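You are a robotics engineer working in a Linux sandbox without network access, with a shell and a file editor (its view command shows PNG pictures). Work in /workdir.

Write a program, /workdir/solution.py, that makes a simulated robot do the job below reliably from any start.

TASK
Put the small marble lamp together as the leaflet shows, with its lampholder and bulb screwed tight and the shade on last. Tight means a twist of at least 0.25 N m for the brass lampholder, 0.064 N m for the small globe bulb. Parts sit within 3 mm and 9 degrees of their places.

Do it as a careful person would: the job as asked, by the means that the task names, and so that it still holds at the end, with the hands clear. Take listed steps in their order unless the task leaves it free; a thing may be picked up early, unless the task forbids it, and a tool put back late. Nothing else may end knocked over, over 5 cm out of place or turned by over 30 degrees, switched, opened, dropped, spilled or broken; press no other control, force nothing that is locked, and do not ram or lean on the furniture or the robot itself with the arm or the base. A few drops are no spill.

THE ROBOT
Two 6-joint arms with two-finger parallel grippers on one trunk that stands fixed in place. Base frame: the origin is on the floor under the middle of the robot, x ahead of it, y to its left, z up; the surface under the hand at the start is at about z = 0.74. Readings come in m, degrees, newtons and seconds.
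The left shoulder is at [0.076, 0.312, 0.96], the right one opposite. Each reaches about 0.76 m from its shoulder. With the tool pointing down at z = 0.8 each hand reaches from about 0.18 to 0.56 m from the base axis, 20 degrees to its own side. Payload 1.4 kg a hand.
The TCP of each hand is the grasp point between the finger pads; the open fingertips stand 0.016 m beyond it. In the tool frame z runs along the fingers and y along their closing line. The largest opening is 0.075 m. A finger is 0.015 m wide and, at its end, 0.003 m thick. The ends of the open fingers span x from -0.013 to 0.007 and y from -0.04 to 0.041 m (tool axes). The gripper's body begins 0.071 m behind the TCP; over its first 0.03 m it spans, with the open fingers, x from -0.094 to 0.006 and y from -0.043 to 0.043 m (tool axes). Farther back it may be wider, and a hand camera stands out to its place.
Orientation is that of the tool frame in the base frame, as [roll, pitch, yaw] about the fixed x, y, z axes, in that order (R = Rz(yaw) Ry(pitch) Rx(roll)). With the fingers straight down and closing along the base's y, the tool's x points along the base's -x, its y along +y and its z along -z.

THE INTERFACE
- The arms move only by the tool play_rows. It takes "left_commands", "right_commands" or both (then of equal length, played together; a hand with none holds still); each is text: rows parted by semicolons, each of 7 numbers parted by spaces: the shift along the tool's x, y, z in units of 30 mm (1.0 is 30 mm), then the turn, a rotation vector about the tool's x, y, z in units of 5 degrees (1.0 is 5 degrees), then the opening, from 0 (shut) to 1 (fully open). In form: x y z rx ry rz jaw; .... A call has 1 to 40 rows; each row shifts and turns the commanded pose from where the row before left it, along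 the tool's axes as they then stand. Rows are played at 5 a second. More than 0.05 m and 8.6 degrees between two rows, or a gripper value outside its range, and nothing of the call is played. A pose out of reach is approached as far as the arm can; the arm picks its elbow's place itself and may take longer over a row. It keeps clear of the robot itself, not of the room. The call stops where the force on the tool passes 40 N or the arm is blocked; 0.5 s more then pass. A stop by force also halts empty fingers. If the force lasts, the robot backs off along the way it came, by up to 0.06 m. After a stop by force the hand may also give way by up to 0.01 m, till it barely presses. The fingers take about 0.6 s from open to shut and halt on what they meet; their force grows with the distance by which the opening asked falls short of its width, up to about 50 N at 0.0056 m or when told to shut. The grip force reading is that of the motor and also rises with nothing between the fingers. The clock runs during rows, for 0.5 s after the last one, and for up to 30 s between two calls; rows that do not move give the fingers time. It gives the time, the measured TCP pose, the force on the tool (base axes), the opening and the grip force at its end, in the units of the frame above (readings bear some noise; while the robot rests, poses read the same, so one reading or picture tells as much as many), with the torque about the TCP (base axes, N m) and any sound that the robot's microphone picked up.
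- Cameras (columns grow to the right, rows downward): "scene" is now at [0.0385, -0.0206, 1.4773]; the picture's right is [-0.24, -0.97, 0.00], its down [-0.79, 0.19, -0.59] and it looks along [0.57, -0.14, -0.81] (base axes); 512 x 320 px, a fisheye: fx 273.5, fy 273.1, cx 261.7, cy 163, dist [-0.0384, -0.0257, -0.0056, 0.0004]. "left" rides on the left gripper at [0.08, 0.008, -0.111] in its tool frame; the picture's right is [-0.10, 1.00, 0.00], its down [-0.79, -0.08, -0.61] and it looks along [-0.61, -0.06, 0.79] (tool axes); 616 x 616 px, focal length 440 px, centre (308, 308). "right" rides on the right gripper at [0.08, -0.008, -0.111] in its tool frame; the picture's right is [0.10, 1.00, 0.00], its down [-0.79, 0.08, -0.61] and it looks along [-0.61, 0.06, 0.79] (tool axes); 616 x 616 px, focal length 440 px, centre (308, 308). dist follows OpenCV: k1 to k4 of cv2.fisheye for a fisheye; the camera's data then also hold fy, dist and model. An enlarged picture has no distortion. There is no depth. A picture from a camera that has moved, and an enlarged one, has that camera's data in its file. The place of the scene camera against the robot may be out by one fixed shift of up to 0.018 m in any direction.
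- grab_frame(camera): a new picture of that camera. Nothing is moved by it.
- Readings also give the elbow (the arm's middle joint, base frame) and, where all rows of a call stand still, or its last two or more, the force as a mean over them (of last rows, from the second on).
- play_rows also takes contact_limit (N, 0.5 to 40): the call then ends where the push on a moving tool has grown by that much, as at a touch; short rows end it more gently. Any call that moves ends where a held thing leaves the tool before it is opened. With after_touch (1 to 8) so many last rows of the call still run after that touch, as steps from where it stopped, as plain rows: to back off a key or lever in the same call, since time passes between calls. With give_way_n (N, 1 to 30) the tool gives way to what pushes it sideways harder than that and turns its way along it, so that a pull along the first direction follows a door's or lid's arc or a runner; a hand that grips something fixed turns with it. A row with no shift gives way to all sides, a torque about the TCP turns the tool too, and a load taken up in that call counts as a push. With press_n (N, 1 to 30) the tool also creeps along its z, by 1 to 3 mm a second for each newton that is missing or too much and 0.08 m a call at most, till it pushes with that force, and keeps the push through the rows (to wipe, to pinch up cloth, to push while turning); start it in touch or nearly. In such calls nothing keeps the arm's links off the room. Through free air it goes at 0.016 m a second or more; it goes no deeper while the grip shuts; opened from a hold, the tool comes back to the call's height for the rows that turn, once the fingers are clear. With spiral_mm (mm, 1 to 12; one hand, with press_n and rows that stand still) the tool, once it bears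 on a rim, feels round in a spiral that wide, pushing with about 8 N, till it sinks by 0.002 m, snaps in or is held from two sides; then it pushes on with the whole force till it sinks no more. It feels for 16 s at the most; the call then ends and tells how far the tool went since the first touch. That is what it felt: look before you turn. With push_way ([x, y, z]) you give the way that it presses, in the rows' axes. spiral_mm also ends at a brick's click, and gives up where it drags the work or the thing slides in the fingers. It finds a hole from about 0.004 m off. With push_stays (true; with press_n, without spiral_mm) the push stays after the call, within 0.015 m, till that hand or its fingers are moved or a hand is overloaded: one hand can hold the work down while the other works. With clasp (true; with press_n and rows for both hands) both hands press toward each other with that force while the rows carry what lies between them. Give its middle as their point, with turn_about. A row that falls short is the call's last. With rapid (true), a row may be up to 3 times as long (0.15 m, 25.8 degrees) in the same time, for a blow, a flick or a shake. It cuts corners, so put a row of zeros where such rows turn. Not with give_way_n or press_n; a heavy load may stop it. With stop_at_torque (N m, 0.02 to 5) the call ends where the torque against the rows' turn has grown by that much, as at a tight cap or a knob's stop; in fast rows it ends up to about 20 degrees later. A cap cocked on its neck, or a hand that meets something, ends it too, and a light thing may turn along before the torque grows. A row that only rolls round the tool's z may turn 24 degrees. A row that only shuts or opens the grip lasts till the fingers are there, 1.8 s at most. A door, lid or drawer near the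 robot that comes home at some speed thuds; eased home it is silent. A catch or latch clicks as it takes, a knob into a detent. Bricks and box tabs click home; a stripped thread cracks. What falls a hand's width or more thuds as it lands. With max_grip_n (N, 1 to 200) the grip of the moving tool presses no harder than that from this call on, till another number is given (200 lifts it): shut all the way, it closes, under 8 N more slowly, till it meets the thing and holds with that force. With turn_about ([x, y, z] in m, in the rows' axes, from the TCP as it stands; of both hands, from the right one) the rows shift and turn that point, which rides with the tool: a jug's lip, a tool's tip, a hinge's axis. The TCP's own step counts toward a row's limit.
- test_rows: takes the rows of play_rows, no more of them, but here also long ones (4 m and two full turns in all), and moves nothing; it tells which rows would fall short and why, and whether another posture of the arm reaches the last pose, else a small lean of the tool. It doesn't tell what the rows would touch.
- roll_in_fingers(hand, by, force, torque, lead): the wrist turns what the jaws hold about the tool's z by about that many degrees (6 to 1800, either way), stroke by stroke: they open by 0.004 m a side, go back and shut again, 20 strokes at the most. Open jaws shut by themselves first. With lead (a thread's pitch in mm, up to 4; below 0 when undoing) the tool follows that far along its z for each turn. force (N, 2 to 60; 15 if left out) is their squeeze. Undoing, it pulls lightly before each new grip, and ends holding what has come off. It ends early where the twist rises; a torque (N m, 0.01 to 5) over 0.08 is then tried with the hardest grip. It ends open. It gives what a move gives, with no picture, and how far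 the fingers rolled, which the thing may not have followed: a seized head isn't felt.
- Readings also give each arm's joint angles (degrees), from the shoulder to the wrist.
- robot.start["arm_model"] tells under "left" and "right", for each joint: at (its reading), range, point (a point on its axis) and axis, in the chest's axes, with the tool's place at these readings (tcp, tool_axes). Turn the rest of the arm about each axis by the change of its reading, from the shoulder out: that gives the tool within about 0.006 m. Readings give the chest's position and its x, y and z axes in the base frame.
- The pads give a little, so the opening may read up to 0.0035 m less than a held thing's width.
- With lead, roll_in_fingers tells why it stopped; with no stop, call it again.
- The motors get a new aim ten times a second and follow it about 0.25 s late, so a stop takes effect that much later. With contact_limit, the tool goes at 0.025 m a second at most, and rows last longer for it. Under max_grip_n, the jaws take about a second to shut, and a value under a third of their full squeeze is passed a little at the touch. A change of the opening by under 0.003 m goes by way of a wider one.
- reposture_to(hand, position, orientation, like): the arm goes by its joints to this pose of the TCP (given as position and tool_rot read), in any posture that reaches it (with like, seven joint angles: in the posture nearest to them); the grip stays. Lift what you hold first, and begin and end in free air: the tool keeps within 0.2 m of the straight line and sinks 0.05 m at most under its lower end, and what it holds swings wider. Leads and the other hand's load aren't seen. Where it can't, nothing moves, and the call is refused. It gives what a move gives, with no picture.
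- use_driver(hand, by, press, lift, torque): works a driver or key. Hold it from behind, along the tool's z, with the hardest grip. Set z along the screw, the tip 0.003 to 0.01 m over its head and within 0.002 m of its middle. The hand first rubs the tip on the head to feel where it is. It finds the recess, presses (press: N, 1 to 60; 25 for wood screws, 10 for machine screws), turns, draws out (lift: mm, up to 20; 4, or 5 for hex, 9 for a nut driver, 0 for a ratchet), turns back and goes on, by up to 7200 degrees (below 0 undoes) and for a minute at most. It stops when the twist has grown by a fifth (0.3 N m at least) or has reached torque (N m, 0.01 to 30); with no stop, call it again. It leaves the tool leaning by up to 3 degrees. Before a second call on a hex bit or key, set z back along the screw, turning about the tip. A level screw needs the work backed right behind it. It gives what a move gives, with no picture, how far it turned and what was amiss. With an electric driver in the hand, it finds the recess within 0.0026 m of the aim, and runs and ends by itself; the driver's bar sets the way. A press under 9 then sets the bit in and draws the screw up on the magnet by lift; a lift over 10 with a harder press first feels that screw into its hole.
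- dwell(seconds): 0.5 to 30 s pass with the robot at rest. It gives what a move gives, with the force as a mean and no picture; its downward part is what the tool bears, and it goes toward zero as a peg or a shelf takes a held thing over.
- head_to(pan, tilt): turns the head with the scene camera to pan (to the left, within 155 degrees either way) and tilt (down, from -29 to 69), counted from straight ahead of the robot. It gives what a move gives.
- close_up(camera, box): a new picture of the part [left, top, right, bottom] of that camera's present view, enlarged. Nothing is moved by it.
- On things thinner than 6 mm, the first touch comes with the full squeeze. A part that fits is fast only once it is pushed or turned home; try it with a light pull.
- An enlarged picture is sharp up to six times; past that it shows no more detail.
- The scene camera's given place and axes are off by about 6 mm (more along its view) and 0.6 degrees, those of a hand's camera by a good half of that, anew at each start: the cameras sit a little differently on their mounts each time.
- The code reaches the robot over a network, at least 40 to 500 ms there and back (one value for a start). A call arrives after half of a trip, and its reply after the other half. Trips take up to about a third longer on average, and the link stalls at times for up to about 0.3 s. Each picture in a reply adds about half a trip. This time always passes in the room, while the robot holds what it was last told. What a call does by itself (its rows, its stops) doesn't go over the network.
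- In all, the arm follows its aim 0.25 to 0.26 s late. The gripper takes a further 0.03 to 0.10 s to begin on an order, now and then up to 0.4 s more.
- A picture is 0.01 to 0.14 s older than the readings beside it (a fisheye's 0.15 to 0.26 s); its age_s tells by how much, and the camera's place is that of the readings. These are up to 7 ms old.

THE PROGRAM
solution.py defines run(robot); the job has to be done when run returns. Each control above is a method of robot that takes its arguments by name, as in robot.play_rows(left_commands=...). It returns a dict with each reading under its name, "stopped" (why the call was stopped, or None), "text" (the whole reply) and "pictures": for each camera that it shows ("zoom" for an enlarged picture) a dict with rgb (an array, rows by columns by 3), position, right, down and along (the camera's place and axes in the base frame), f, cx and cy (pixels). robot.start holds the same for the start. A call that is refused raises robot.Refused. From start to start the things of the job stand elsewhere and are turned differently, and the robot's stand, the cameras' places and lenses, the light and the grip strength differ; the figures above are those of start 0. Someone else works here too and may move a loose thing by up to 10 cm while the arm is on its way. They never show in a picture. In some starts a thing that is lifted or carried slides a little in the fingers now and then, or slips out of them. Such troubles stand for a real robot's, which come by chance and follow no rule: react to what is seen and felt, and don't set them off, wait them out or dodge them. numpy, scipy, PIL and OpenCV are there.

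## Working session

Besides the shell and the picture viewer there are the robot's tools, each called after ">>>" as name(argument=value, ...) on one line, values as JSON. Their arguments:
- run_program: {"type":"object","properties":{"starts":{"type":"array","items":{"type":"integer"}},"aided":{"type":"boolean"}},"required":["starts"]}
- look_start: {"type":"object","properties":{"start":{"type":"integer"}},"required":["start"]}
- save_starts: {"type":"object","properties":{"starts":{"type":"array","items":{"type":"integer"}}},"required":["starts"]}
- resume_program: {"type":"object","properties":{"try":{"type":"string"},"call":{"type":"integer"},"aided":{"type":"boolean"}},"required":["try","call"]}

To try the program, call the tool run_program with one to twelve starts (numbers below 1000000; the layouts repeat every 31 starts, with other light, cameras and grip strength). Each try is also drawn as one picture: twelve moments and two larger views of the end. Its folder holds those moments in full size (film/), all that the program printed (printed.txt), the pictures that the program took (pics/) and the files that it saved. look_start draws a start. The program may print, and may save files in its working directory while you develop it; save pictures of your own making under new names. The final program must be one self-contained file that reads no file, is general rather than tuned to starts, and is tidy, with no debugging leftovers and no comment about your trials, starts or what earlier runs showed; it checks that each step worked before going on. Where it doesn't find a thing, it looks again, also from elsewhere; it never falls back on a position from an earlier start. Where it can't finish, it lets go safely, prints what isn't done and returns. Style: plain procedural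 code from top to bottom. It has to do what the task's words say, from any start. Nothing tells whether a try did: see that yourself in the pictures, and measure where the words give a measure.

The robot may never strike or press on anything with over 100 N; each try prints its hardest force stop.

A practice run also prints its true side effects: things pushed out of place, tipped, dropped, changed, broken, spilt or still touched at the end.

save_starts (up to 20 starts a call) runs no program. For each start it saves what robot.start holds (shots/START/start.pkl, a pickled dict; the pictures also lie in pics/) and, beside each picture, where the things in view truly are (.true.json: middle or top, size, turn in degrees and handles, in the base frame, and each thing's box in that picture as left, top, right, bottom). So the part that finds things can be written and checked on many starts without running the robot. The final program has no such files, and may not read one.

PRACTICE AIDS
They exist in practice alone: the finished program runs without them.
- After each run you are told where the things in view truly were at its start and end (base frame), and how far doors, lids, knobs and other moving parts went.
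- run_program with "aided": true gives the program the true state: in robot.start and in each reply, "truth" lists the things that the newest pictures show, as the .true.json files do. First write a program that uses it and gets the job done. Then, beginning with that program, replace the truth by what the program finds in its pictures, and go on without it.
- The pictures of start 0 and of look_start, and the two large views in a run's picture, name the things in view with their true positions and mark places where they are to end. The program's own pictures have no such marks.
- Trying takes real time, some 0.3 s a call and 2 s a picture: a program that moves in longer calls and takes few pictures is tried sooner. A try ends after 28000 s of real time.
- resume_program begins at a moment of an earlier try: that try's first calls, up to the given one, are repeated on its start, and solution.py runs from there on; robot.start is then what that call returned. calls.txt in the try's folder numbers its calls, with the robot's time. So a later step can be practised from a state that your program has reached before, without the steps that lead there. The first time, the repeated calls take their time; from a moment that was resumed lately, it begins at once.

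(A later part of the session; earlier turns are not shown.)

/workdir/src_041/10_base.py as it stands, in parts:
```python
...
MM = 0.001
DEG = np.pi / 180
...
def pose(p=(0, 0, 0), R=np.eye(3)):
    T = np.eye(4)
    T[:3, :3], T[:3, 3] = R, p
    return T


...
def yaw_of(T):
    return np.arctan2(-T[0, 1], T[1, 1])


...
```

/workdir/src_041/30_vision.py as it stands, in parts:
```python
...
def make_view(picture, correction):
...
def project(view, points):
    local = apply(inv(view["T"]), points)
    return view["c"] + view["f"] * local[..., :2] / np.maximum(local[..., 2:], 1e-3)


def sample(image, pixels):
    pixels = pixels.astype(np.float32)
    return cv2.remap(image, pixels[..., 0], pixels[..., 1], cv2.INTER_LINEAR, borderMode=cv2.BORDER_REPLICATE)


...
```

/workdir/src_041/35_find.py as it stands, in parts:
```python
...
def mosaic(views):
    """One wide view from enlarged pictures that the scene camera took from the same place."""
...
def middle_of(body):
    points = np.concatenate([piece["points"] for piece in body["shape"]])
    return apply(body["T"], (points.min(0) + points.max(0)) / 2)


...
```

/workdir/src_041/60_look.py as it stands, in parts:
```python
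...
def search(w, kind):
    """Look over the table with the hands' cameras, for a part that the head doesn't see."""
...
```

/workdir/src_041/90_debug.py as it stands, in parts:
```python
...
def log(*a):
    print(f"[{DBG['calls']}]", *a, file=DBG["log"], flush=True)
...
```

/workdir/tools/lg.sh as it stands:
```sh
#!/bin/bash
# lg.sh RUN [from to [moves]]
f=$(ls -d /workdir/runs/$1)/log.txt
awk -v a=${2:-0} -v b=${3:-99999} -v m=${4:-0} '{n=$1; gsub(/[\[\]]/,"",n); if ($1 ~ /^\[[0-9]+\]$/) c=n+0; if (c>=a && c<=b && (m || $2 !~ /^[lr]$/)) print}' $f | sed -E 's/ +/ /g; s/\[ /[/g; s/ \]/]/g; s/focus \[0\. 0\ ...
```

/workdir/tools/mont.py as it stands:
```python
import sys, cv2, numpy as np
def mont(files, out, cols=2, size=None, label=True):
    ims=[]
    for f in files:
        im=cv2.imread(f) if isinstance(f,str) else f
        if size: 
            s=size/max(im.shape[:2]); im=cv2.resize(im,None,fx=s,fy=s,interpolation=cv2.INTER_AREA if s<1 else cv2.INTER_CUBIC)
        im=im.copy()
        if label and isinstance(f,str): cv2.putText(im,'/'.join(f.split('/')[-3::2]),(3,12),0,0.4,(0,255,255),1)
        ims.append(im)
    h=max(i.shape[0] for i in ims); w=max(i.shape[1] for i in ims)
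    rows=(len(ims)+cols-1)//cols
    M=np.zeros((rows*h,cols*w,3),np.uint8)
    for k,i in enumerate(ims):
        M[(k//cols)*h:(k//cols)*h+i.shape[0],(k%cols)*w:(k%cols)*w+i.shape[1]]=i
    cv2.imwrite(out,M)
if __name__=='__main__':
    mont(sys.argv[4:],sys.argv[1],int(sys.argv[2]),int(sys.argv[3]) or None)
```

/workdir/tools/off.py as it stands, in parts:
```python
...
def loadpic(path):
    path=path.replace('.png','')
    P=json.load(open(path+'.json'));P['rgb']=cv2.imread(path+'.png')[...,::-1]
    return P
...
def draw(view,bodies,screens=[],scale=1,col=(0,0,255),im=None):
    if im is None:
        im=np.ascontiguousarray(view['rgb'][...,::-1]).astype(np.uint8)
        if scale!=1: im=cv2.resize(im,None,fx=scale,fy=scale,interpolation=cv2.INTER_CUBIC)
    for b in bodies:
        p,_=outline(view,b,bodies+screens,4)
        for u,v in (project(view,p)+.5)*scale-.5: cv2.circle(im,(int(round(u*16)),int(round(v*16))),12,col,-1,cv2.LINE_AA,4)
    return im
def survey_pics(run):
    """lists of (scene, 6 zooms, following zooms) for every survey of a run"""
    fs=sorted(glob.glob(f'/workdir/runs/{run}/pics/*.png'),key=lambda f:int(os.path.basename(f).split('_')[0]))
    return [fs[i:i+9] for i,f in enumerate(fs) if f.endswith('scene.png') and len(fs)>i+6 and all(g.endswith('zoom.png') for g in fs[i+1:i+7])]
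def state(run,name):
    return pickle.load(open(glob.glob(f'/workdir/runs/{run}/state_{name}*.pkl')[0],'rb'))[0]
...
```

View /workdir/v/a.png

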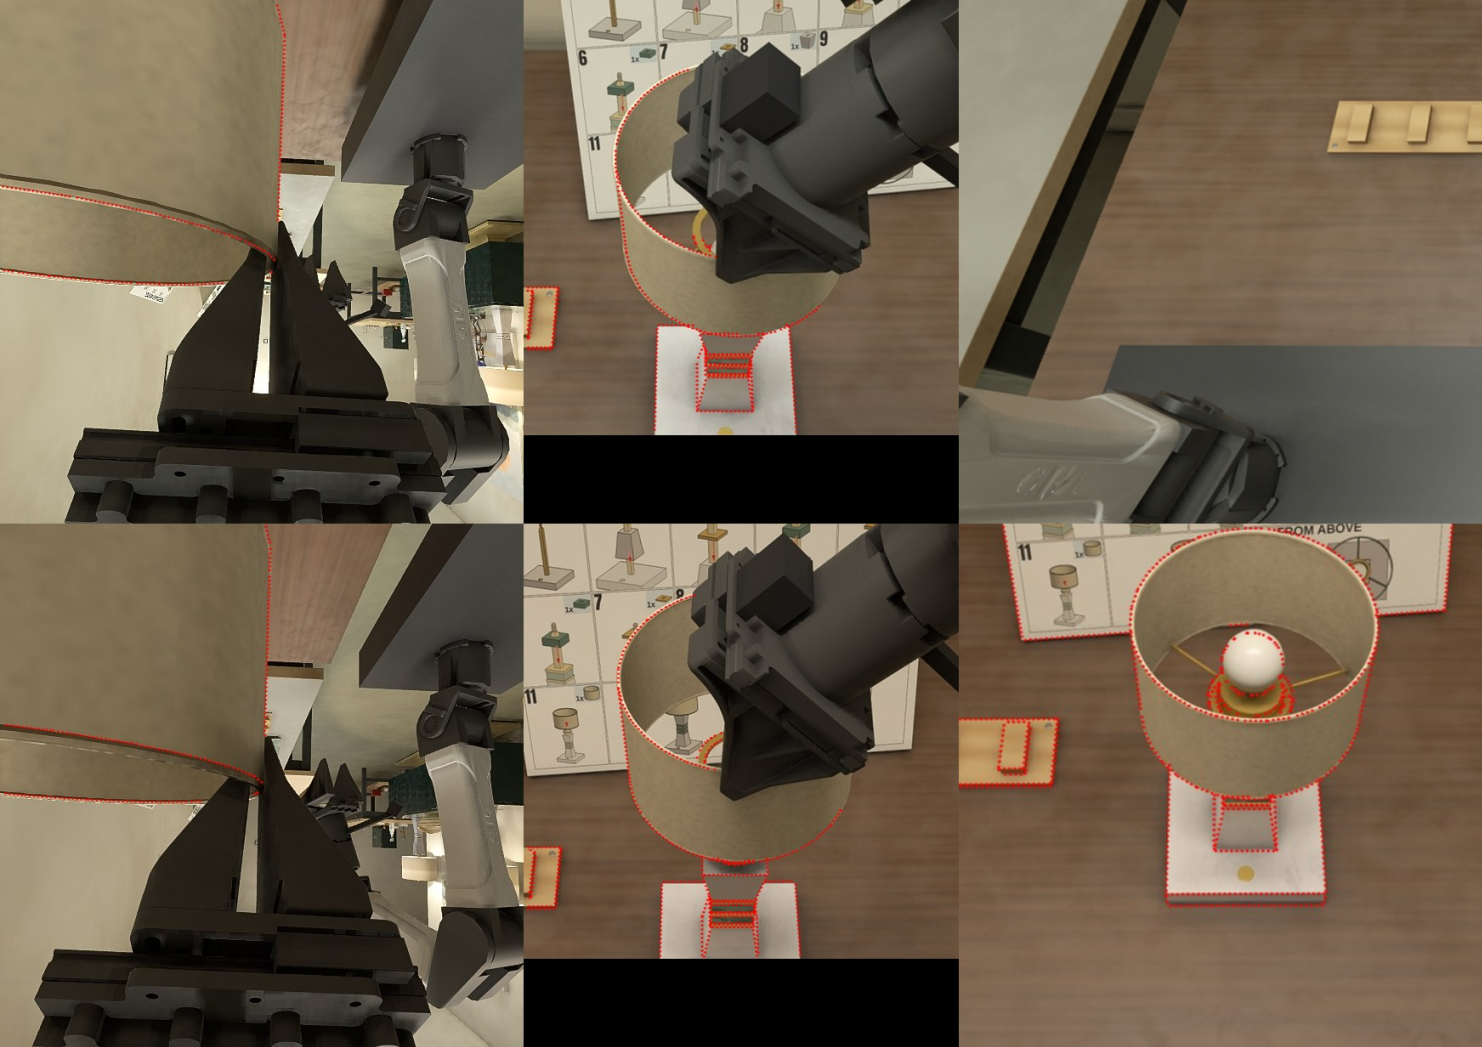

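```bash
cd /workdir; for d in runs/039_* runs/04[01]_*; do awk -v d=$(basename $d) '/==== step/{if(n)printf "%s %s:%d\n",d,k,n; k=$5;n=0} / n14 true/{ if ($0 ~ / g [1-9][0-9]/) n++} END{if(n)printf "%s %s:%d\n",d,k,n}' $d/log.txt; done | tr '\n' ';'; echo; tools/lg.sh 041_start106 10 135 | grep -v fingers | grep -vE "^\[[0-9]+\] (leaflet|tray|band|holder|ring|flared|bulb|green|shade|spokes)" | cut -c1-190; tools/lg.sh 041_start93 358 420 | grep -E "look|TROUBLE|holder" | cut -c1-190; python3 tools/mont.py v/a.png 4 380 runs/041_start106/o0016_look.jpg runs/041_start106/o0039_look.jpg runs/041_start106/o0059_look.jpg runs/041_start106/o0110_look.jpg $(ls runs/041_start93/o03[67]*look.jpg | head -3) runs/041_start93/o0395_look.jpg
```

```text
039_start33 shade:2;039_start35 holder:1;039_start41 holder:1;039_start41 shade:1;039_start45 shade:1;040_start65 holder:1;040_start66 band:1;040_start66 band:1;040_start66 holder:1;040_start68 holder:1;040_start68 shade:1;040_start70 green:1;040_start70 holder:1;040_start70 shade:1;040_start71 shade:3;040_start74 shade:7;040_start76 band:1;041_start100 shade:2;041_start102 holder:1;041_start102 shade:2;041_start103 shade:10;041_start76 shade:1;041_start77 shade:10;041_start93 band:1;041_start95 band:1;041_start95 shade:3;041_start96 holder:1;041_start98 holder:1;
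[13] survey [-0.9 0.8 1.5 -0.2 -0. -0.]
[13] foot [453.6 -10.8 740.] yaw -0.3 lean 0.0 0.74 
[13] taper [608.7 11.6 740.] yaw 28.8 lean 0.0 0.80 TRUE yaw -150.0 tilt 0 z [0.74 0.8] diff [-0.3 18.6 -0.]
[16] look right foot False [foot 0.48/277] tool [0. -0. 0. 0. 0. 0.] focus [-0. 0. 0. 0.] TRUE yaw -90.0 tilt 0 z [0.74 0.931] diff [-1.4 19.2 -0.]
[16] TROUBLE the right hands camera doesnt show the lamps foot [assemble calibrate]
[27] survey [1.7 0.1 4.7 -0.2 0.2 0.]
[27] foot [453.7 -11.6 740.] yaw -0.3 lean 0.0 0.74 
[27] taper [608.7 10.9 740.] yaw 29.1 lean 0.0 0.80 TRUE yaw -150.0 tilt 0 z [0.74 0.8] diff [-0.3 17.9 -0.]
[29] look right foot True [foot 0.74/366] tool [-2.8 17.5 8.4 -0.6 -0.6 -1.3] focus [-0. 0. -0. 0.] TRUE yaw -90.0 tilt 0 z [0.74 0.931] diff [-1.3 18.4 -0.]
[31] look right foot True [foot 0.84/344] tool [0.3 1.7 -4.4 0.2 -0.8 -0.4] focus [-0. 0. -0. 0.] TRUE yaw -90.0 tilt 0 z [0.74 0.931] diff [-1.3 18.4 -0.]
[33] look right foot True [foot 0.80/413] tool [1.7 -0.4 -1.4 0.2 -0.3 -0.3] focus [-0. 0. -0. 0.] TRUE yaw -90.0 tilt 0 z [0.74 0.931] diff [-1.3 18.4 -0.]
[35] look right foot True [foot 0.88/298] tool [-0.1 2.9 -2.7 -0. -0.2 -0.7] focus [-0. 0. -0. 0.] TRUE yaw -90.0 tilt 0 z [0.74 0.931] diff [-1.3 18.4 -0.]
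[39] look left foot False [foot 0.18/332] tool [0. -0. 0. 0. 0. 0.] focus [-0. 0. -0. 0.] TRUE yaw -90.0 tilt 0 z [0.74 0.931] diff [-1.3 18.4 -0.]
[39] TROUBLE the left hands camera doesnt show the lamps foot [assemble calibrate]
[49] survey [1.7 0.1 4.7 -0.2 0.2 0.]
[49] foot [453.7 -11.6 740.] yaw -0.3 lean 0.0 0.74 
[49] taper [608.7 10.9 740.] yaw 29.1 lean 0.0 0.80 TRUE yaw -150.0 tilt 0 z [0.74 0.8] diff [-0.3 17.9 -0.]
[51] look left foot True [foot 0.49/286] tool [-0.1 23.8 6.6 1.2 4.2 1.9] focus [-0. 0. -0. 0.] TRUE yaw -90.0 tilt 0 z [0.74 0.931] diff [-1.3 18.4 -0.]
[53] look left foot True [foot 0.84/398] tool [-2.9 6.1 -9.7 0.7 0.7 -0.1] focus [-0. 0. -0. 0.] TRUE yaw -90.0 tilt 0 z [0.74 0.931] diff [-1.3 18.4 -0.]
[55] look left foot True [foot 0.91/256] tool [-10.3 -2.1 -9.6 0.5 -0.2 -0.2] focus [-0. 0. -0. 0.] TRUE yaw -90.0 tilt 0 z [0.74 0.931] diff [-1.3 18.4 -0.]
[57] look left foot True [foot 0.83/343] tool [0.4 -0. 0.7 -0. -0.2 0.] focus [-0. 0. -0. 0.] TRUE yaw -90.0 tilt 0 z [0.74 0.931] diff [-1.3 18.4 -0.]
[57] ==== step 0 taper
[59] look left taper True [taper 0.55/150] tool [-2.4 -2. -15.5 1.4 1.5 -0.] focus [-0.2 2.4 -0.1 -0.8] TRUE yaw -150.0 tilt 0 z [0.74 0.8] diff [-0.5 20.3 -0.1]
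[60] TROUBLE the taper lies askew [assemble fit_part take]
[70] survey [1.7 0.1 4.7 -0.2 0.2 0.]
[70] foot [453.7 -11.6 740.] yaw -0.3 lean 0.0 0.74 
[70] taper [610.1 12. 741.3] yaw -149.6 lean 0.5 0.80 TRUE yaw -150.0 tilt 0 z [0.74 0.8] diff [1. 18.8 1.3]
[74] ==== step 0 taper
[77] look right taper True [taper 0.93/181] tool [6.5 -10.9 -0.3 -0.2 -0.2 -0.6] focus [-3. 3.7 -0. -0.9] TRUE yaw -150.0 tilt 0 z [0.74 0.8] diff [5.5 7. -0.]
[79] look right taper True [taper 0.93/181] tool [0. -0.1 -0.2 0.1 0.1 -0.] focus [0.1 0.2 0.1 0.] TRUE yaw -150.0 tilt 0 z [0.74 0.8] diff [5.6 7.2 0.1]
[89] look right taper True [taper 0.99/179] tool [-0.3 -0.4 0.4 0.1 0. -0.] focus [0.3 0.7 -0. 0.4] TRUE yaw -150.0 tilt 0 z [0.74 0.8] diff [5.9 7.9 0.1]
[108] survey [1.7 0.1 4.7 -0.2 0.2 0.]
[108] foot [453.7 -11.6 740.] yaw -0.3 lean 0.0 0.74 
[108] taper [605.4 10.1 740.] yaw 29.2 lean 0.0 0.86 TRUE yaw -150.0 tilt 0 z [0.74 0.8] diff [-0.6 18.1 -0.]
[108] ==== step 0 taper
[110] look left taper True [taper 0.65/138] tool [-0. -0.9 -2. 0.2 -0.1 -0.1] focus [0.2 1.6 -0. 0.2] TRUE yaw -150.0 tilt 0 z [0.74 0.8] diff [-0.4 19.8 -0.]
[111] TROUBLE the taper lies askew [assemble fit_part take]
[121] survey [1.7 0.1 4.7 -0.2 0.2 0.]
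[121] foot [453.7 -11.6 740.] yaw -0.3 lean 0.0 0.74 
[121] taper [605.4 10.1 740.] yaw 29.3 lean 0.0 0.87 TRUE yaw -150.0 tilt 0 z [0.74 0.8] diff [-0.6 18.1 -0.]
[121] ==== step 0 taper
[123] look left taper True [taper 0.61/138] tool [-0.1 -1. -1.6 0.2 -0.1 -0.1] focus [0.3 1.7 -0. 0.2] TRUE yaw -150.0 tilt 0 z [0.74 0.8] diff [-0.3 19.8 -0.]
[124] TROUBLE the taper lies askew [assemble fit_part take]
[134] survey [1.7 0.1 4.7 -0.2 0.2 0.]
[134] foot [453.7 -11.6 740.] yaw -0.3 lean 0.0 0.74 
[134] taper [606. 10.1 739.4] yaw 29.2 lean 0.2 0.87 TRUE yaw -150.0 tilt 0 z [0.74 0.8] diff [0.1 18.1 -0.6]
[359] holder [590.8 -202.6 740.] yaw 0.0 lean 0.0 0.81 TRUE yaw 78.0 tilt 0 z [0.74 0.778] diff [0.8 1.4 0.]
[359] ==== step 7 holder
[361] look right holder True [holder 0.88/262] tool [1. 0.4 -2.3 0.1 0. -0.] focus [-0.8 -0. 0. -0.1] TRUE yaw 78.0 tilt 0 z [0.74 0.778] diff [-0.1 1.4 0.]
[363] look right holder True [holder 0.87/262] tool [0. -0. -0. -0. 0. 0.] focus [-0. 0. 0. -0.1] TRUE yaw 78.0 tilt 0 z [0.74 0.778] diff [-0.1 1.4 0.]
[370] look right holder True [holder 0.90/249] tool [-0.1 0.5 1.2 -0. -0.1 0.] focus [0.2 -0.7 -0.1 0.] TRUE yaw 78.0 tilt 0 z [0.74 0.778] diff [0.1 0.6 -0.1]
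[377] TROUBLE the holder isnt between the fingers [assemble fit_part take close_on check_hold]
[389] holder [590.1 -203.4 739.9] yaw -0.2 lean 0.0 0.81 TRUE yaw 77.0 tilt 0 z [0.74 0.778] diff [0.1 1.6 -0.1]
[389] ==== step 7 holder
[391] look right holder False [holder 0.40/20] tool [-0. -0. 0. 0. 0. 0.] focus [-0. -0. 0. 0.] TRUE yaw 77.0 tilt 0 z [0.74 0.778] diff [0.1 1.6 -0.1]
[393] look right holder False [holder 0.45/20] tool [-0. -0. 0. 0. 0. 0.] focus [-0. -0. 0. 0.] TRUE yaw 77.0 tilt 0 z [0.74 0.778] diff [0.1 1.6 -0.1]
[395] look right holder False [holder 0.45/20] tool [-0. 0. 0. 0. 0. 0.] focus [-0. -0. 0. 0.] TRUE yaw 77.0 tilt 0 z [0.74 0.778] diff [0.1 1.6 -0.1]
[395] TROUBLE the holder isnt where it should be [assemble fit_part take check_look]
[405] holder [590.1 -203.4 739.9] yaw -0.2 lean 0.0 0.81 TRUE yaw 77.0 tilt 0 z [0.74 0.778] diff [0.1 1.6 -0.1]
[409] ==== step 7 holder
[412] look right holder True [holder 0.89/257] tool [0.4 2.2 -1.4 0.1 -0.1 0.1] focus [-0.1 -1.7 0. -0.3] TRUE yaw 77.0 tilt 0 z [0.74 0.778] diff [0.1 4.7 0.]
[414] look right holder True [holder 0.87/257] tool [0. 0.1 0.1 -0. -0. 0.] focus [-0.1 -0.1 -0.1 -0.1] TRUE yaw 77.0 tilt 0 z [0.74 0.778] diff [0.1 4.6 -0.]
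```

View /workdir/v/a.png

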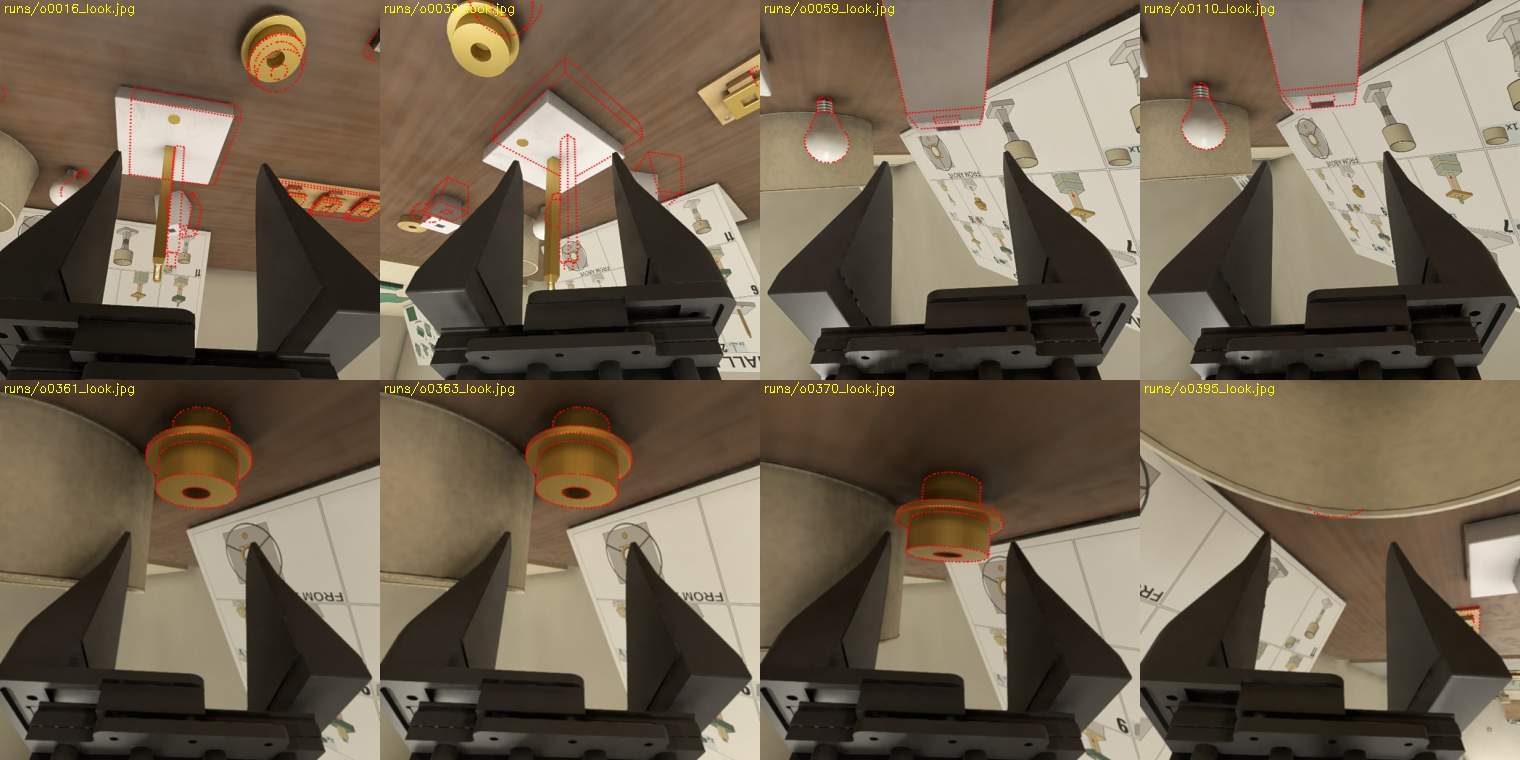

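```bash
cd /workdir/tools; cat > t47.py <<'E'
exec(open('off.py').read())
import re
for d in sorted(glob.glob('../runs/04[01]_start*')):
    run=os.path.basename(d)
    fs=survey_pics(run)[0]
    w=state(run,'*_0')
    m=re.search(r'look \w+ foot True.*TRUE \[(.*?)\]',open(d+'/log.txt').read())
    off=(middle_of(w['lamp'])-eval(m[1]))*[1,1,0]
    view=mosaic([make_view(loadpic(f),pose(-off)@w['scene']) for f in fs[1:7]])
    ys=np.arange(0.36,0.45,0.001); out=[]
    for s in (1,-1):
        px=project(view,np.array([[(x,s*y,0.86) for x in np.linspace(0.147,0.158,12)] for y in ys]))
        tone=sample(view['tone'],px)
        step=np.median(np.linalg.norm(tone[4:]-tone[:-4],axis=2),axis=1)
        first=(step>8).argmax(); k=first+step[first:first+5].argmax()
        out.append((round(ys[2+k]/MM),round(step[k]),round(step[:max(first-3,1)].max()),int(px[k,5,0])))
    print(run,f'{off[1]/MM:4.0f}',out,(out[0][0]-out[1][0])/2,(out[0][0]+out[1][0])/2, round(yaw_of(w['lamp']['T'])/DEG,1))
E
python3 t47.py; cd ..; tools/lg.sh 041_start93 370 378 1 | cut -c1-150;  tools/lg.sh 041_start106 89 98 1 | cut -c1-150
```

```text
040_start63    3 [(434, 26, 2, 72), (431, 34, 1, 1413)] 1.5 432.5 -0.3
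040_start65   -9 [(436, 42, 1, 106), (433, 41, 1, 1423)] 1.5 434.5 -0.3
040_start66    6 [(434, 35, 1, 79), (432, 36, 1, 1408)] 1.0 433.0 -0.3
040_start67   14 [(433, 40, 2, 75), (435, 41, 2, 1385)] -1.0 434.0 0.2
040_start68    4 [(434, 11, 2, 75), (434, 43, 2, 1413)] 0.0 434.0 0.2
040_start70   -7 [(433, 12, 1, 85), (432, 14, 1, 1420)] 0.5 432.5 0.0
040_start71   18 [(434, 15, 1, 43), (434, 16, 2, 1397)] 0.0 434.0 -0.0
040_start73   11 [(436, 36, 1, 82), (432, 34, 2, 1396)] 2.0 434.0 -0.2
040_start74   -2 [(434, 14, 1, 63), (432, 38, 1, 1421)] 1.0 433.0 -0.1
040_start75    5 [(436, 14, 2, 77), (433, 15, 1, 1411)] 1.5 434.5 -0.3
040_start76  -14 [(431, 42, 1, 101), (435, 32, 1, 1454)] -2.0 433.0 0.5
040_start77   -2 [(435, 38, 1, 93), (430, 38, 2, 1421)] 2.5 432.5 -0.3
041_start100   11 [(428, 11, 1, 80), (434, 16, 2, 1395)] -3.0 431.0 0.8
041_start101    6 [(432, 14, 1, 79), (432, 15, 1, 1415)] 0.0 432.0 0.1
041_start102   -7 [(433, 12, 2, 106), (435, 13, 1, 1419)] -1.0 434.0 0.2
041_start103   10 [(433, 39, 1, 77), (435, 39, 2, 1395)] -1.0 434.0 0.3
041_start106   18 [(436, 15, 1, 53), (432, 17, 1, 1371)] 2.0 434.0 -0.3
041_start76  -14 [(431, 43, 1, 100), (434, 31, 1, 1451)] -1.5 432.5 0.6
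041_start77   -2 [(434, 37, 1, 93), (430, 38, 2, 1422)] 2.0 432.0 -0.4
041_start93    3 [(433, 13, 1, 68), (431, 13, 2, 1414)] 1.0 432.0 -0.2
041_start95    1 [(434, 38, 2, 87), (430, 31, 1, 1414)] 2.0 432.0 -0.5
041_start96   11 [(434, 40, 1, 89), (432, 42, 1, 1399)] 1.0 433.0 -0.2
041_start97    4 [(435, 37, 1, 74), (433, 36, 2, 1400)] 1.0 434.0 -0.1
041_start98   -2 [(433, 40, 2, 96), (436, 36, 1, 1417)] -1.5 434.5 0.4
[370] look right holder True [holder 0.90/249] tool [-0.1 0.5 1.2 -0. -0.1 0.] focus [0.2 -0.7 -0.1 0.] TRUE yaw 78.0 tilt 0 z [0.74 0.778] diff [0.1 
[371] r t446 n1 true [587.4 -196.3 781.1] yaw -60.3 lag [1.7 1.4 5.1 0.1 -0.8 -0.] F [-0.3 0.3 1.1] T [0.04 -0.02 -0.03] Tz 0.0 o 63.6 g 0.1 
[372] r t447 n1 true [586. -196.7 778.7] yaw -60.2 lag [1.2 1.9 3.2 0.2 -0.4 0.] F [-0.4 0.5 0.9] T [-0. 0.02 -0.09] Tz -0.02 o 63.6 g 0.0 
[373] r t448 n1 true [586.5 -197.3 779.2] yaw -60.2 lag [1.3 1.7 2.4 -0.1 -0.4 0.] F [-0.3 0.6 0.7] T [-0.06 0.02 -0.1] Tz 0.01 o 63.6 g 0.1 
[374] r t449 n1 true [584.1 -198.6 776.1] yaw -60.2 lag [-1.2 0.3 -1.6 -0. 0. 0.] F [-0. 0.1 -0.4] T [-0.05 -0.08 0.04] Tz -0.01 o 63.6 g 0.1 
[375] r t450 n1 true [588.1 -196.8 782.4] yaw -60.3 lag [1.6 1.4 2.5 0.2 -0.3 -0.] F [-0.3 0.4 0.7] T [-0.01 0.07 -0.13] Tz -0.02 o 63.6 g 0.0 
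[376] r t451 n1 true [586.8 -197.4 779.9] yaw -60.3 lag [1.1 1.1 0.9 0.3 -0.2 -0.1] F [-0.1 0.3 0.4] T [0.01 0.06 -0.11] Tz 0.0 o 63.6 g 0.1 
[377] r t453 n2 true [585.6 -198.1 777.2] yaw -60.2 lag [-0.1 0.4 -1.8 0.2 -0.2 -0.] F [0.3 -0. -0.6] T [-0.01 -0.08 0.07] Tz 0.01 o 54.6 g 28.7 {max_
[377] TROUBLE the holder isnt between the fingers [assemble fit_part take close_on check_hold]
[378] r t454 n2 true [585.3 -197.2 777.2] yaw -60.1 lag [-0.3 0.9 -0.1 0.2 -0.3 0.1] F [0.1 0. -0.2] T [0.01 -0.09 0.09] Tz -0.02 o 74.6 g 0.0 
[89] look right taper True [taper 0.99/179] tool [-0.3 -0.4 0.4 0.1 0. -0.] focus [0.3 0.7 -0. 0.4] TRUE yaw -150.0 tilt 0 z [0.74 0.8] diff [5.9 7.9 
[90] r t175 n1 true [605.5 -4.4 799.4] yaw 29.6 lag [0.2 1.5 2.5 -0. -0.2 -0.1] F [-0.8 0.2 0.7] T [-0.11 0.01 -0.1] Tz 0.0 o 62.1 g 0.0 
[91] r t176 n1 true [606. -4.5 799.8] yaw 30.0 lag [-0.2 0.9 2.1 0.1 -0.2 0.] F [-0.8 -0.1 0.7] T [-0.03 -0.03 -0.05] Tz -0.07 o 62.1 g 0.1 
[92] r t177 n1 true [605.8 -4.1 799.7] yaw 30.0 lag [-0.8 0.9 1.7 0.2 -0.3 0.1] F [-0.9 -0.2 0.6] T [0.02 -0.09 -0.03] Tz -0.01 o 62.1 g 0.0 
[93] r t178 n1 true [605.8 -4.1 799.7] yaw 30.0 lag [-1.3 0.8 1.4 0.2 -0.3 0.2] F [-1. -0.2 0.6] T [0.06 -0.15 -0.04] Tz -0.02 o 62.1 g 0.0 
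[94] r t179 n1 true [605.8 -4.1 799.7] yaw 30.0 lag [-1.7 0.7 1.1 0.3 -0.3 0.2] F [-1. -0.3 0.6] T [0.09 -0.16 -0.02] Tz -0.01 o 62.1 g 0.1 
[95] r t180 n1 true [607. -2.6 801.] yaw 30.0 lag [-0.8 2.1 2.2 0.1 -0.2 0.3] F [-0.8 0. 0.7] T [-0.04 -0.03 -0.03] Tz 0.05 o 62.1 g 0.0 
[96] r t182 n2 true [607.9 -4. 800.7] yaw 29.8 lag [0.2 0.7 1.9 0.3 -0.3 0.] F [-0.3 -0.1 0.4] T [0.05 -0.04 0.] Tz -0.02 o 38.8 g 45.2 {max_grip_n: 5
[97] r t183 n3 true [616.3 1.8 858.5] yaw 29.8 lag [8. 5.3 19. 1.4 -2.8 0.1] F [-0.6 0. 2.3] T [-0.05 -0. -0.05] Tz -0.02 o 31.4 g 0.0 
[97] TROUBLE the taper isnt between the fingers [assemble fit_part take check_hold]
[98] r t184 n2 true [616.6 2.9 864.7] yaw 29.7 lag [0.1 0.9 5.1 0.3 -0.7 -0.1] F [-1.1 -0.3 1.] T [0.02 -0.12 -0.06] Tz 0.03 o 62.1 g 0.1 
```

```bash
cd /workdir; for d in runs/03[179]_* runs/04[01]_*; do sed '/==== step/q' $d/log.txt | grep -oE "foot True.*'foot', '[0-9.]+" | grep -oE "[0-9.]+$"; done | sort -n | head -20 | tr '\n' ' '; cd tools; cat > t48.py <<'E'
exec(open('t14.py').read().split("if __name__")[0])
w=state('041_start77','762_trouble')
fs=survey_pics('041_start77')[-1]
view=mosaic([make_view(loadpic(f),w['scene']) for f in fs[1:7]])
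a=cv2.resize(draw(view,[w['lamp']])[200:650,550:1000],(640,640))
f=sorted(glob.glob('../runs/041_start77/film/*'));print(f[-3:])
b=cv2.imread(f[-1]); b=cv2.resize(b,(b.shape[1]*640//b.shape[0],640))
cv2.imwrite('../v/a.png',np.hstack([a,b]))
E
python3 t48.py
```

```text
0.49 0.51 0.70 0.70 0.71 0.72 0.72 0.73 0.73 0.73 0.73 0.74 0.74 0.74 0.74 0.74 0.74 0.75 0.75 0.75 ['../runs/041_start77/film/09_1070s.png', '../runs/041_start77/film/10_1083s.png', '../runs/041_start77/film/11_1094s.png']
```

View /workdir/v/a.png

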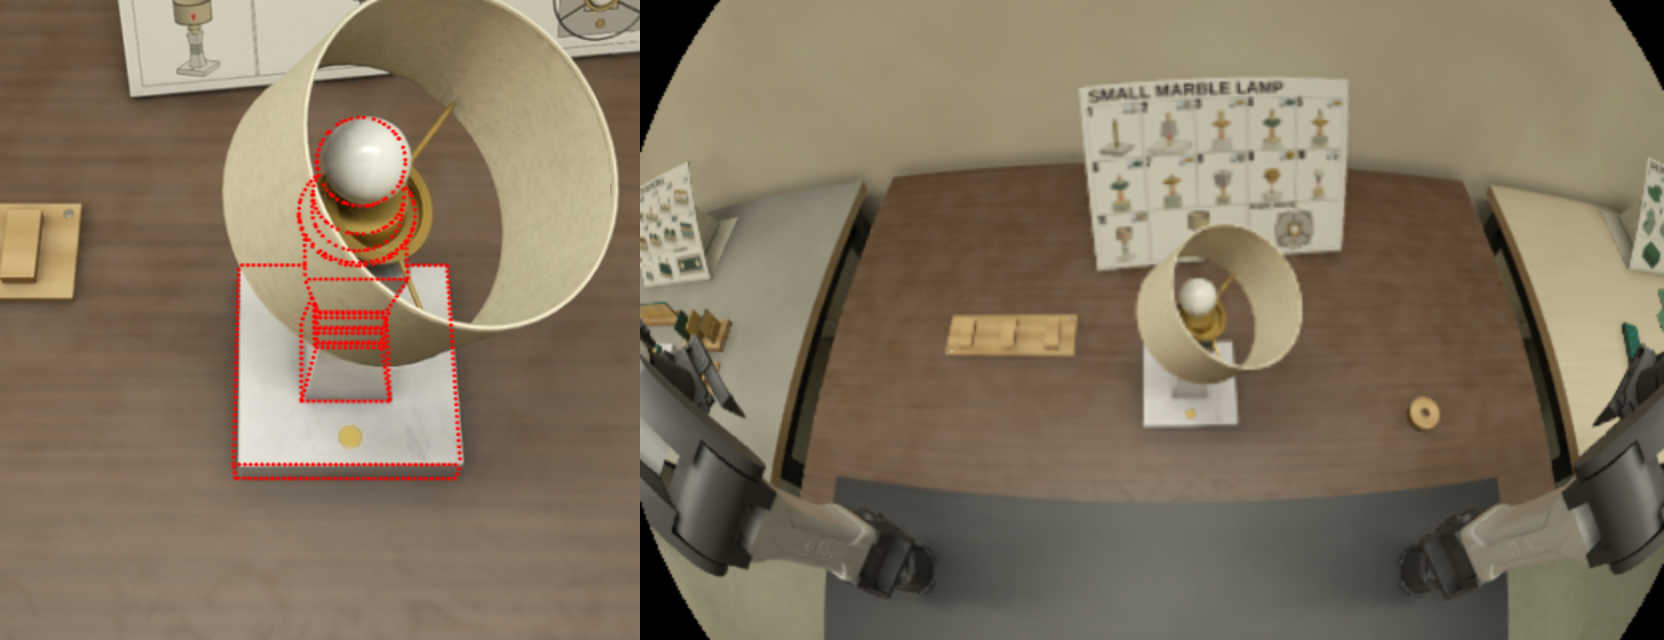

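```bash
cd /workdir; for d in runs/03[13789]_* runs/04[01]_*; do awk -v d=$(basename $d) '/==== step/{k=$4" "$5} /TROUBLE.*(left the tool|between the fingers)/{print d,k,substr($0,1,90), last} / true \[/{last=$2" "$4" "$6" "$7" "$8" "$9}' $d/log.txt; done; ls runs | grep -cE "^0(3[13789]|4)"
```

```text
031_start0 0 taper [43] TROUBLE the left arm stopped: stopped in row 15 (left hand): the held thing left the  l n24 [ 554.4 103.1 1001.7]
031_start11 7 holder [395] TROUBLE the right arm stopped: stopped in row 11 (right hand): the held thing left t r n28 [ 300.5 -210.9 926.9]
031_start14 7 holder [351] TROUBLE the right arm stopped: stopped in row 1 (right hand): the held thing left th r n2 [ 215.5 -168.1 782.4]
033_start0 1 band [90] TROUBLE the left arm stopped: stopped in row 1 (left hand): the held thing left the t l n27 [539. 181.8 805.3] yaw
033_start3 3 band [176] TROUBLE the left arm stopped: stopped in row 13 (left hand): the held thing left the l n27 [483.2 115.7 925.6] yaw
038_start40 7 holder [516] TROUBLE the right arm stopped: stopped in row 1 (right hand): the held thing left th r n2 [450.7 -46.6 958.7] yaw
038_start45 8 bulb [656] TROUBLE the bulb isn't between the fingers ['assemble', 'fit_part', 'screw_in', 'gri r n1 [ 342.6 -122.9 996.3]
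038_start46 0 taper [46] TROUBLE the taper isn't between the fingers ['assemble', 'fit_part', 'take', 'check_h l n3 [377.6 466.4 848.2] yaw
038_start46 7 holder [411] TROUBLE the right arm stopped: stopped in row 21 (right hand): the held thing left t r n22 [ 268.6 -243.2 817.6]
039_start41 7 holder [405] TROUBLE the right arm stopped: stopped in row 2 (right hand): the held thing left th r n2 [415.7 -26. 962.5] yaw
039_start45 1 band [89] TROUBLE the left arm stopped: stopped in row 14 (left hand): the held thing left the  l n33 [458.4 104.4 913.6] yaw
040_start70 1 band [90] TROUBLE the band isn't between the fingers ['assemble', 'fit_part', 'take', 'check_ho l n3 [531.2 237.5 806.4] yaw
040_start70 2 green [160] TROUBLE the left arm stopped: stopped in row 3 (left hand): the held thing left the  l n3 [446.1 117.6 796.7] yaw
040_start74 6 flared [305] TROUBLE the right arm stopped: stopped in row 3 (right hand): the held thing left th r n3 [599. -46.5 847.3] yaw
040_start76 7 holder [494] TROUBLE the left arm stopped: stopped in row 9 (left hand): the held thing left the  l n28 [ 213.3 -123. 873.4]
040_start77 5 band [261] TROUBLE the left arm stopped: stopped in row 10 (left hand): the held thing left the l n29 [435.3 171.8 866.5] yaw
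041_start103 3 band [202] TROUBLE the left arm stopped: stopped in row 9 (left hand): the held thing left the  l n26 [486.6 226.7 879.4] yaw
041_start106 0 taper [97] TROUBLE the taper isn't between the fingers ['assemble', 'fit_part', 'take', 'check_h r n3 [616.3 1.8 858.5] yaw
041_start77 4 green [222] TROUBLE the left arm stopped: stopped in row 14 (left hand): the held thing left the l n24 [458.5 63.3 943.8] yaw
041_start93 7 holder [377] TROUBLE the holder isn't between the fingers ['assemble', 'fit_part', 'take', 'close r n2 [ 585.6 -198.1 777.2]
041_start97 1 band [90] TROUBLE the left arm stopped: stopped in row 3 (left hand): the held thing left the t l n3 [429. 269.8 808. ]
58
```

```bash
cd /workdir; tools/lg.sh 041_start103 202 400 | grep -E "band" | grep -vE "held|look left foot" | cut -c1-180; tools/lg.sh 041_start103 344 357 1 | cut -c1-140;  python3 tools/mont.py v/a.png 4 380 $(ls runs/041_start103/o03[3-9]*look.jpg | head -12)
```

```text
[207] ** MOVED brass band [0.478 0.195 0.755] -105.0 16
[215] band [487. 256.7 755.] yaw 1.4 lean 0.0 0.00 TRUE yaw -90.0 tilt 0 z [0.755 0.76] diff [-3. 11.7 0.5]
[215] band [475.6 193.7 755.] yaw 1.6 lean 0.0 0.00 TRUE yaw -105.0 tilt 16 z [0.746 0.764] diff [-2.4 -1.3 2.5]
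[215] ==== step 3 band
[217] look left band True [band 0.68/120 band 0.29/150] tool [0.3 1.7 -0.8 -0.2 -0.1 0.1] focus [-0. 1.4 -0.1 -0.6] TRUE yaw -90.0 tilt 0 z [0.755 0.76] diff [-3. 13. 0.4]
[218] TROUBLE the band lies askew [assemble fit_part take]
[228] band [492.2 258. 752.] yaw 179.3 lean 1.3 0.00 TRUE yaw -90.0 tilt 0 z [0.755 0.76] diff [2.1 13. -2.5]
[228] band [475.6 193.7 755.] yaw 1.6 lean 0.0 0.00 TRUE yaw -105.0 tilt 16 z [0.746 0.764] diff [-2.4 -1.3 2.5]
[228] ==== step 3 band
[230] look left band True [band 0.89/111 band 0.30/162] tool [0.7 0.1 -0.7 -0.1 -0.2 0.] focus [-1.2 -1.4 -0. 0.3] TRUE yaw -90.0 tilt 0 z [0.755 0.76] diff [1. 11.6 -2.5]
[232] look left band True [band 0.89/111 band 0.28/162] tool [0. -0.2 -0.1 -0. -0. 0.] focus [-0. -0.1 0. 0.1] TRUE yaw -90.0 tilt 0 z [0.755 0.76] diff [0.9 11.4 -2.5]
[237] look left band True [band 0.88/113 band 0.35/152] tool [0.1 0.7 -0.1 -0.1 0. 0.] focus [0.6 1. 0. -0.4] TRUE yaw -90.0 tilt 0 z [0.755 0.76] diff [1.5 12.4 -2.4]
[271] look left band True [band 0.88/93 0.92/92] tool [0.7 0.1 -0.1 0.2 -0.1 0.] focus [-0.2 0.1 1.3 -0.1] TRUE yaw 180.0 tilt 0 z [0.843 0.848] diff [-1.7 10.5 1.8]
[315] ==== step 5 band
[317] look left band False [band 0.26/122] tool [-0. 0. 0. 0. 0. 0.] 
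[319] look left band False [band 0.26/122] tool [0. 0. -0. 0. 0. 0.] 
[319] TROUBLE the band isnt where it should be [assemble fit_part take check_look]
[329] band [475.6 193.7 755.] yaw 1.6 lean 0.0 0.00 TRUE yaw -105.0 tilt 16 z [0.746 0.764] diff [-2.4 -1.3 2.5]
[329] ==== step 5 band
[331] look left band False [band 0.47/125] tool [0. 0. 0. 0. 0. 0.] 
[332] TROUBLE the band lies askew [assemble fit_part take]
[342] band [475.4 206. 753.3] yaw 76.1 lean 17.1 0.00 TRUE yaw -105.0 tilt 16 z [0.746 0.764] diff [-2.5 11.7 0.7]
[342] ==== step 5 band
[344] look left band True [band 0.78/110] tool [-0.2 -0.1 0.7 -0.5 0.3 -0.1] focus [0.2 -0.1 -0. 0.2] TRUE yaw -105.0 tilt 16 z [0.746 0.764] diff [-2.3 11.6 0.7]
[346] look left band True [band 0.72/110] tool [0. -0.2 0.1 -0. 0.1 -0.] focus [0.1 0.3 -0. 0.2] TRUE yaw -105.0 tilt 16 z [0.746 0.764] diff [-2.2 11.8 0.7]
[355] look left band True [band 0.93/113] tool [-0.2 -0.7 1. 0.2 0.1 -0.1] focus [0.4 1.1 -0. 0.5] TRUE yaw -105.0 tilt 16 z [0.746 0.764] diff [-1.8 12.9 0.6]
[367] band [476.2 207.2 753.2] yaw 77.0 lean 17.1 0.00 TRUE yaw -105.0 tilt 16 z [0.746 0.764] diff [-1.8 12.9 0.6]
[373] ==== step 5 band
[375] look left band False [band 0.22/123] tool [-0. -0. 0. 0. 0. 0.] focus [-0. 0. 0. 0.] TRUE yaw -105.0 tilt 16 z [0.746 0.764] diff [-3.2 13.9 2.5]
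[376] TROUBLE the band lies askew [assemble fit_part take]
[386] band [475.6 206.5 751.9] yaw 76.2 lean 15.2 0.48 TRUE yaw -105.0 tilt 16 z [0.746 0.764] diff [-2.5 12.2 -0.6]
[386] ==== step 5 band
[388] look left band True [band 0.68/117] tool [-0. 0.2 0.1 -0.2 0.3 -0.1] focus [0.4 0.2 -0. 0.1] TRUE yaw -105.0 tilt 16 z [0.746 0.764] diff [-2.1 12.4 -0.7]
[390] look left band True [band 0.68/117] tool [0.1 0.1 0.1 -0. 0.1 -0.] focus [0.1 0.1 -0. 0.1] TRUE yaw -105.0 tilt 16 z [0.746 0.764] diff [-2. 12.5 -0.7]
[396] look left band True [band 0.75/126] tool [0. -0.2 0.3 0.1 0.1 -0.] focus [0.3 0.6 -0. 0.] TRUE yaw -105.0 tilt 16 z [0.746 0.764] diff [-1.8 13.1 -0.7]
[344] look left band True [band 0.78/110] tool [-0.2 -0.1 0.7 -0.5 0.3 -0.1] focus [0.2 -0.1 -0. 0.2] TRUE yaw -105.0 tilt 16 z [0.746 0.764
[346] look left band True [band 0.72/110] tool [0. -0.2 0.1 -0. 0.1 -0.] focus [0.1 0.3 -0. 0.2] TRUE yaw -105.0 tilt 16 z [0.746 0.764] dif
[347] l t530 n1 true [476.8 201.7 797.9] yaw 76.4 lag [1.5 -0.5 3.2 -0.2 -0.3 -0.1] F [-0.1 0.1 1.1] T [-0.06 0.03 -0.03] Tz -0.02 o 60.3 g 
[348] l t531 n1 true [473.5 202.7 791.8] yaw 76.5 lag [0.7 -0.4 1.9 0. -0.3 -0.1] F [-0.1 -0. 0.6] T [-0. -0.02 -0.03] Tz 0.04 o 60.3 g 0.1 
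[349] l t532 n1 true [472.4 203.2 780.1] yaw 76.5 lag [-0.8 0.2 2.2 0.2 -0.1 -0.1] F [-0.5 -0.1 1.] T [0.04 -0.06 -0.01] Tz 0.0 o 60.3 g 0.0
[350] l t533 n1 true [472.8 202.6 772.4] yaw 76.3 lag [-1.4 -0.2 4.6 0.4 0.1 -0.3] F [-0.9 -0.3 2.2] T [0.08 -0.05 0.02] Tz -0.04 o 60.3 g 0
[351] l t534 n1 true [472.8 202.6 772.3] yaw 76.3 lag [-2.1 -0.2 6.8 0.5 0.3 -0.5] F [-1.3 -0.3 3.4] T [0.07 -0.03 0.01] Tz -0.05 o 60.1 g 0
[352] l t535 n1 true [473.3 203.8 772.] yaw 76.5 lag [-2.4 0.9 8.8 0.6 0.4 -0.3] F [-1.6 -0.1 4.3] T [0.03 -0.02 0.02] Tz -0.02 o 60.1 g 0.0
[353] l t536 n1 true [473.2 203.3 771.8] yaw 76.5 lag [-2.9 1. 10.6 0.8 0.6 -0.3] F [-2. -0.1 5.3] T [0.05 0.01 0.06] Tz -0.01 o 60.1 g 0.0 
[354] l t537 n1 true [473.3 203.4 771.6] yaw 76.5 lag [-3.3 1.5 12.2 0.9 0.7 -0.3] F [-2.2 -0.1 6.2] T [0.06 0.03 0.08] Tz -0.03 o 59.8 g 0.
[355] look left band True [band 0.93/113] tool [-0.2 -0.7 1. 0.2 0.1 -0.1] focus [0.4 1.1 -0. 0.5] TRUE yaw -105.0 tilt 16 z [0.746 0.764] d
[356] l t539 n1 true [473.5 203.7 772.3] yaw 76.5 lag [-4.2 1.3 17.1 1.3 0.9 -0.7] F [-3.1 -0.2 8.5] T [0.1 0.01 0.05] Tz 0.03 o 59.8 g 0.1 
[356] TROUBLE the left hand touches something [assemble fit_part take settle]
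[357] l t540 n2 true [473.4 202.5 777.9] yaw 76.6 lag [-4.7 0.6 -4.6 1.3 0.8 -0.7] F [-0.5 -0.9 -1.5] T [0.33 -0.12 -0.03] Tz -0.02 o 60.0 g
```

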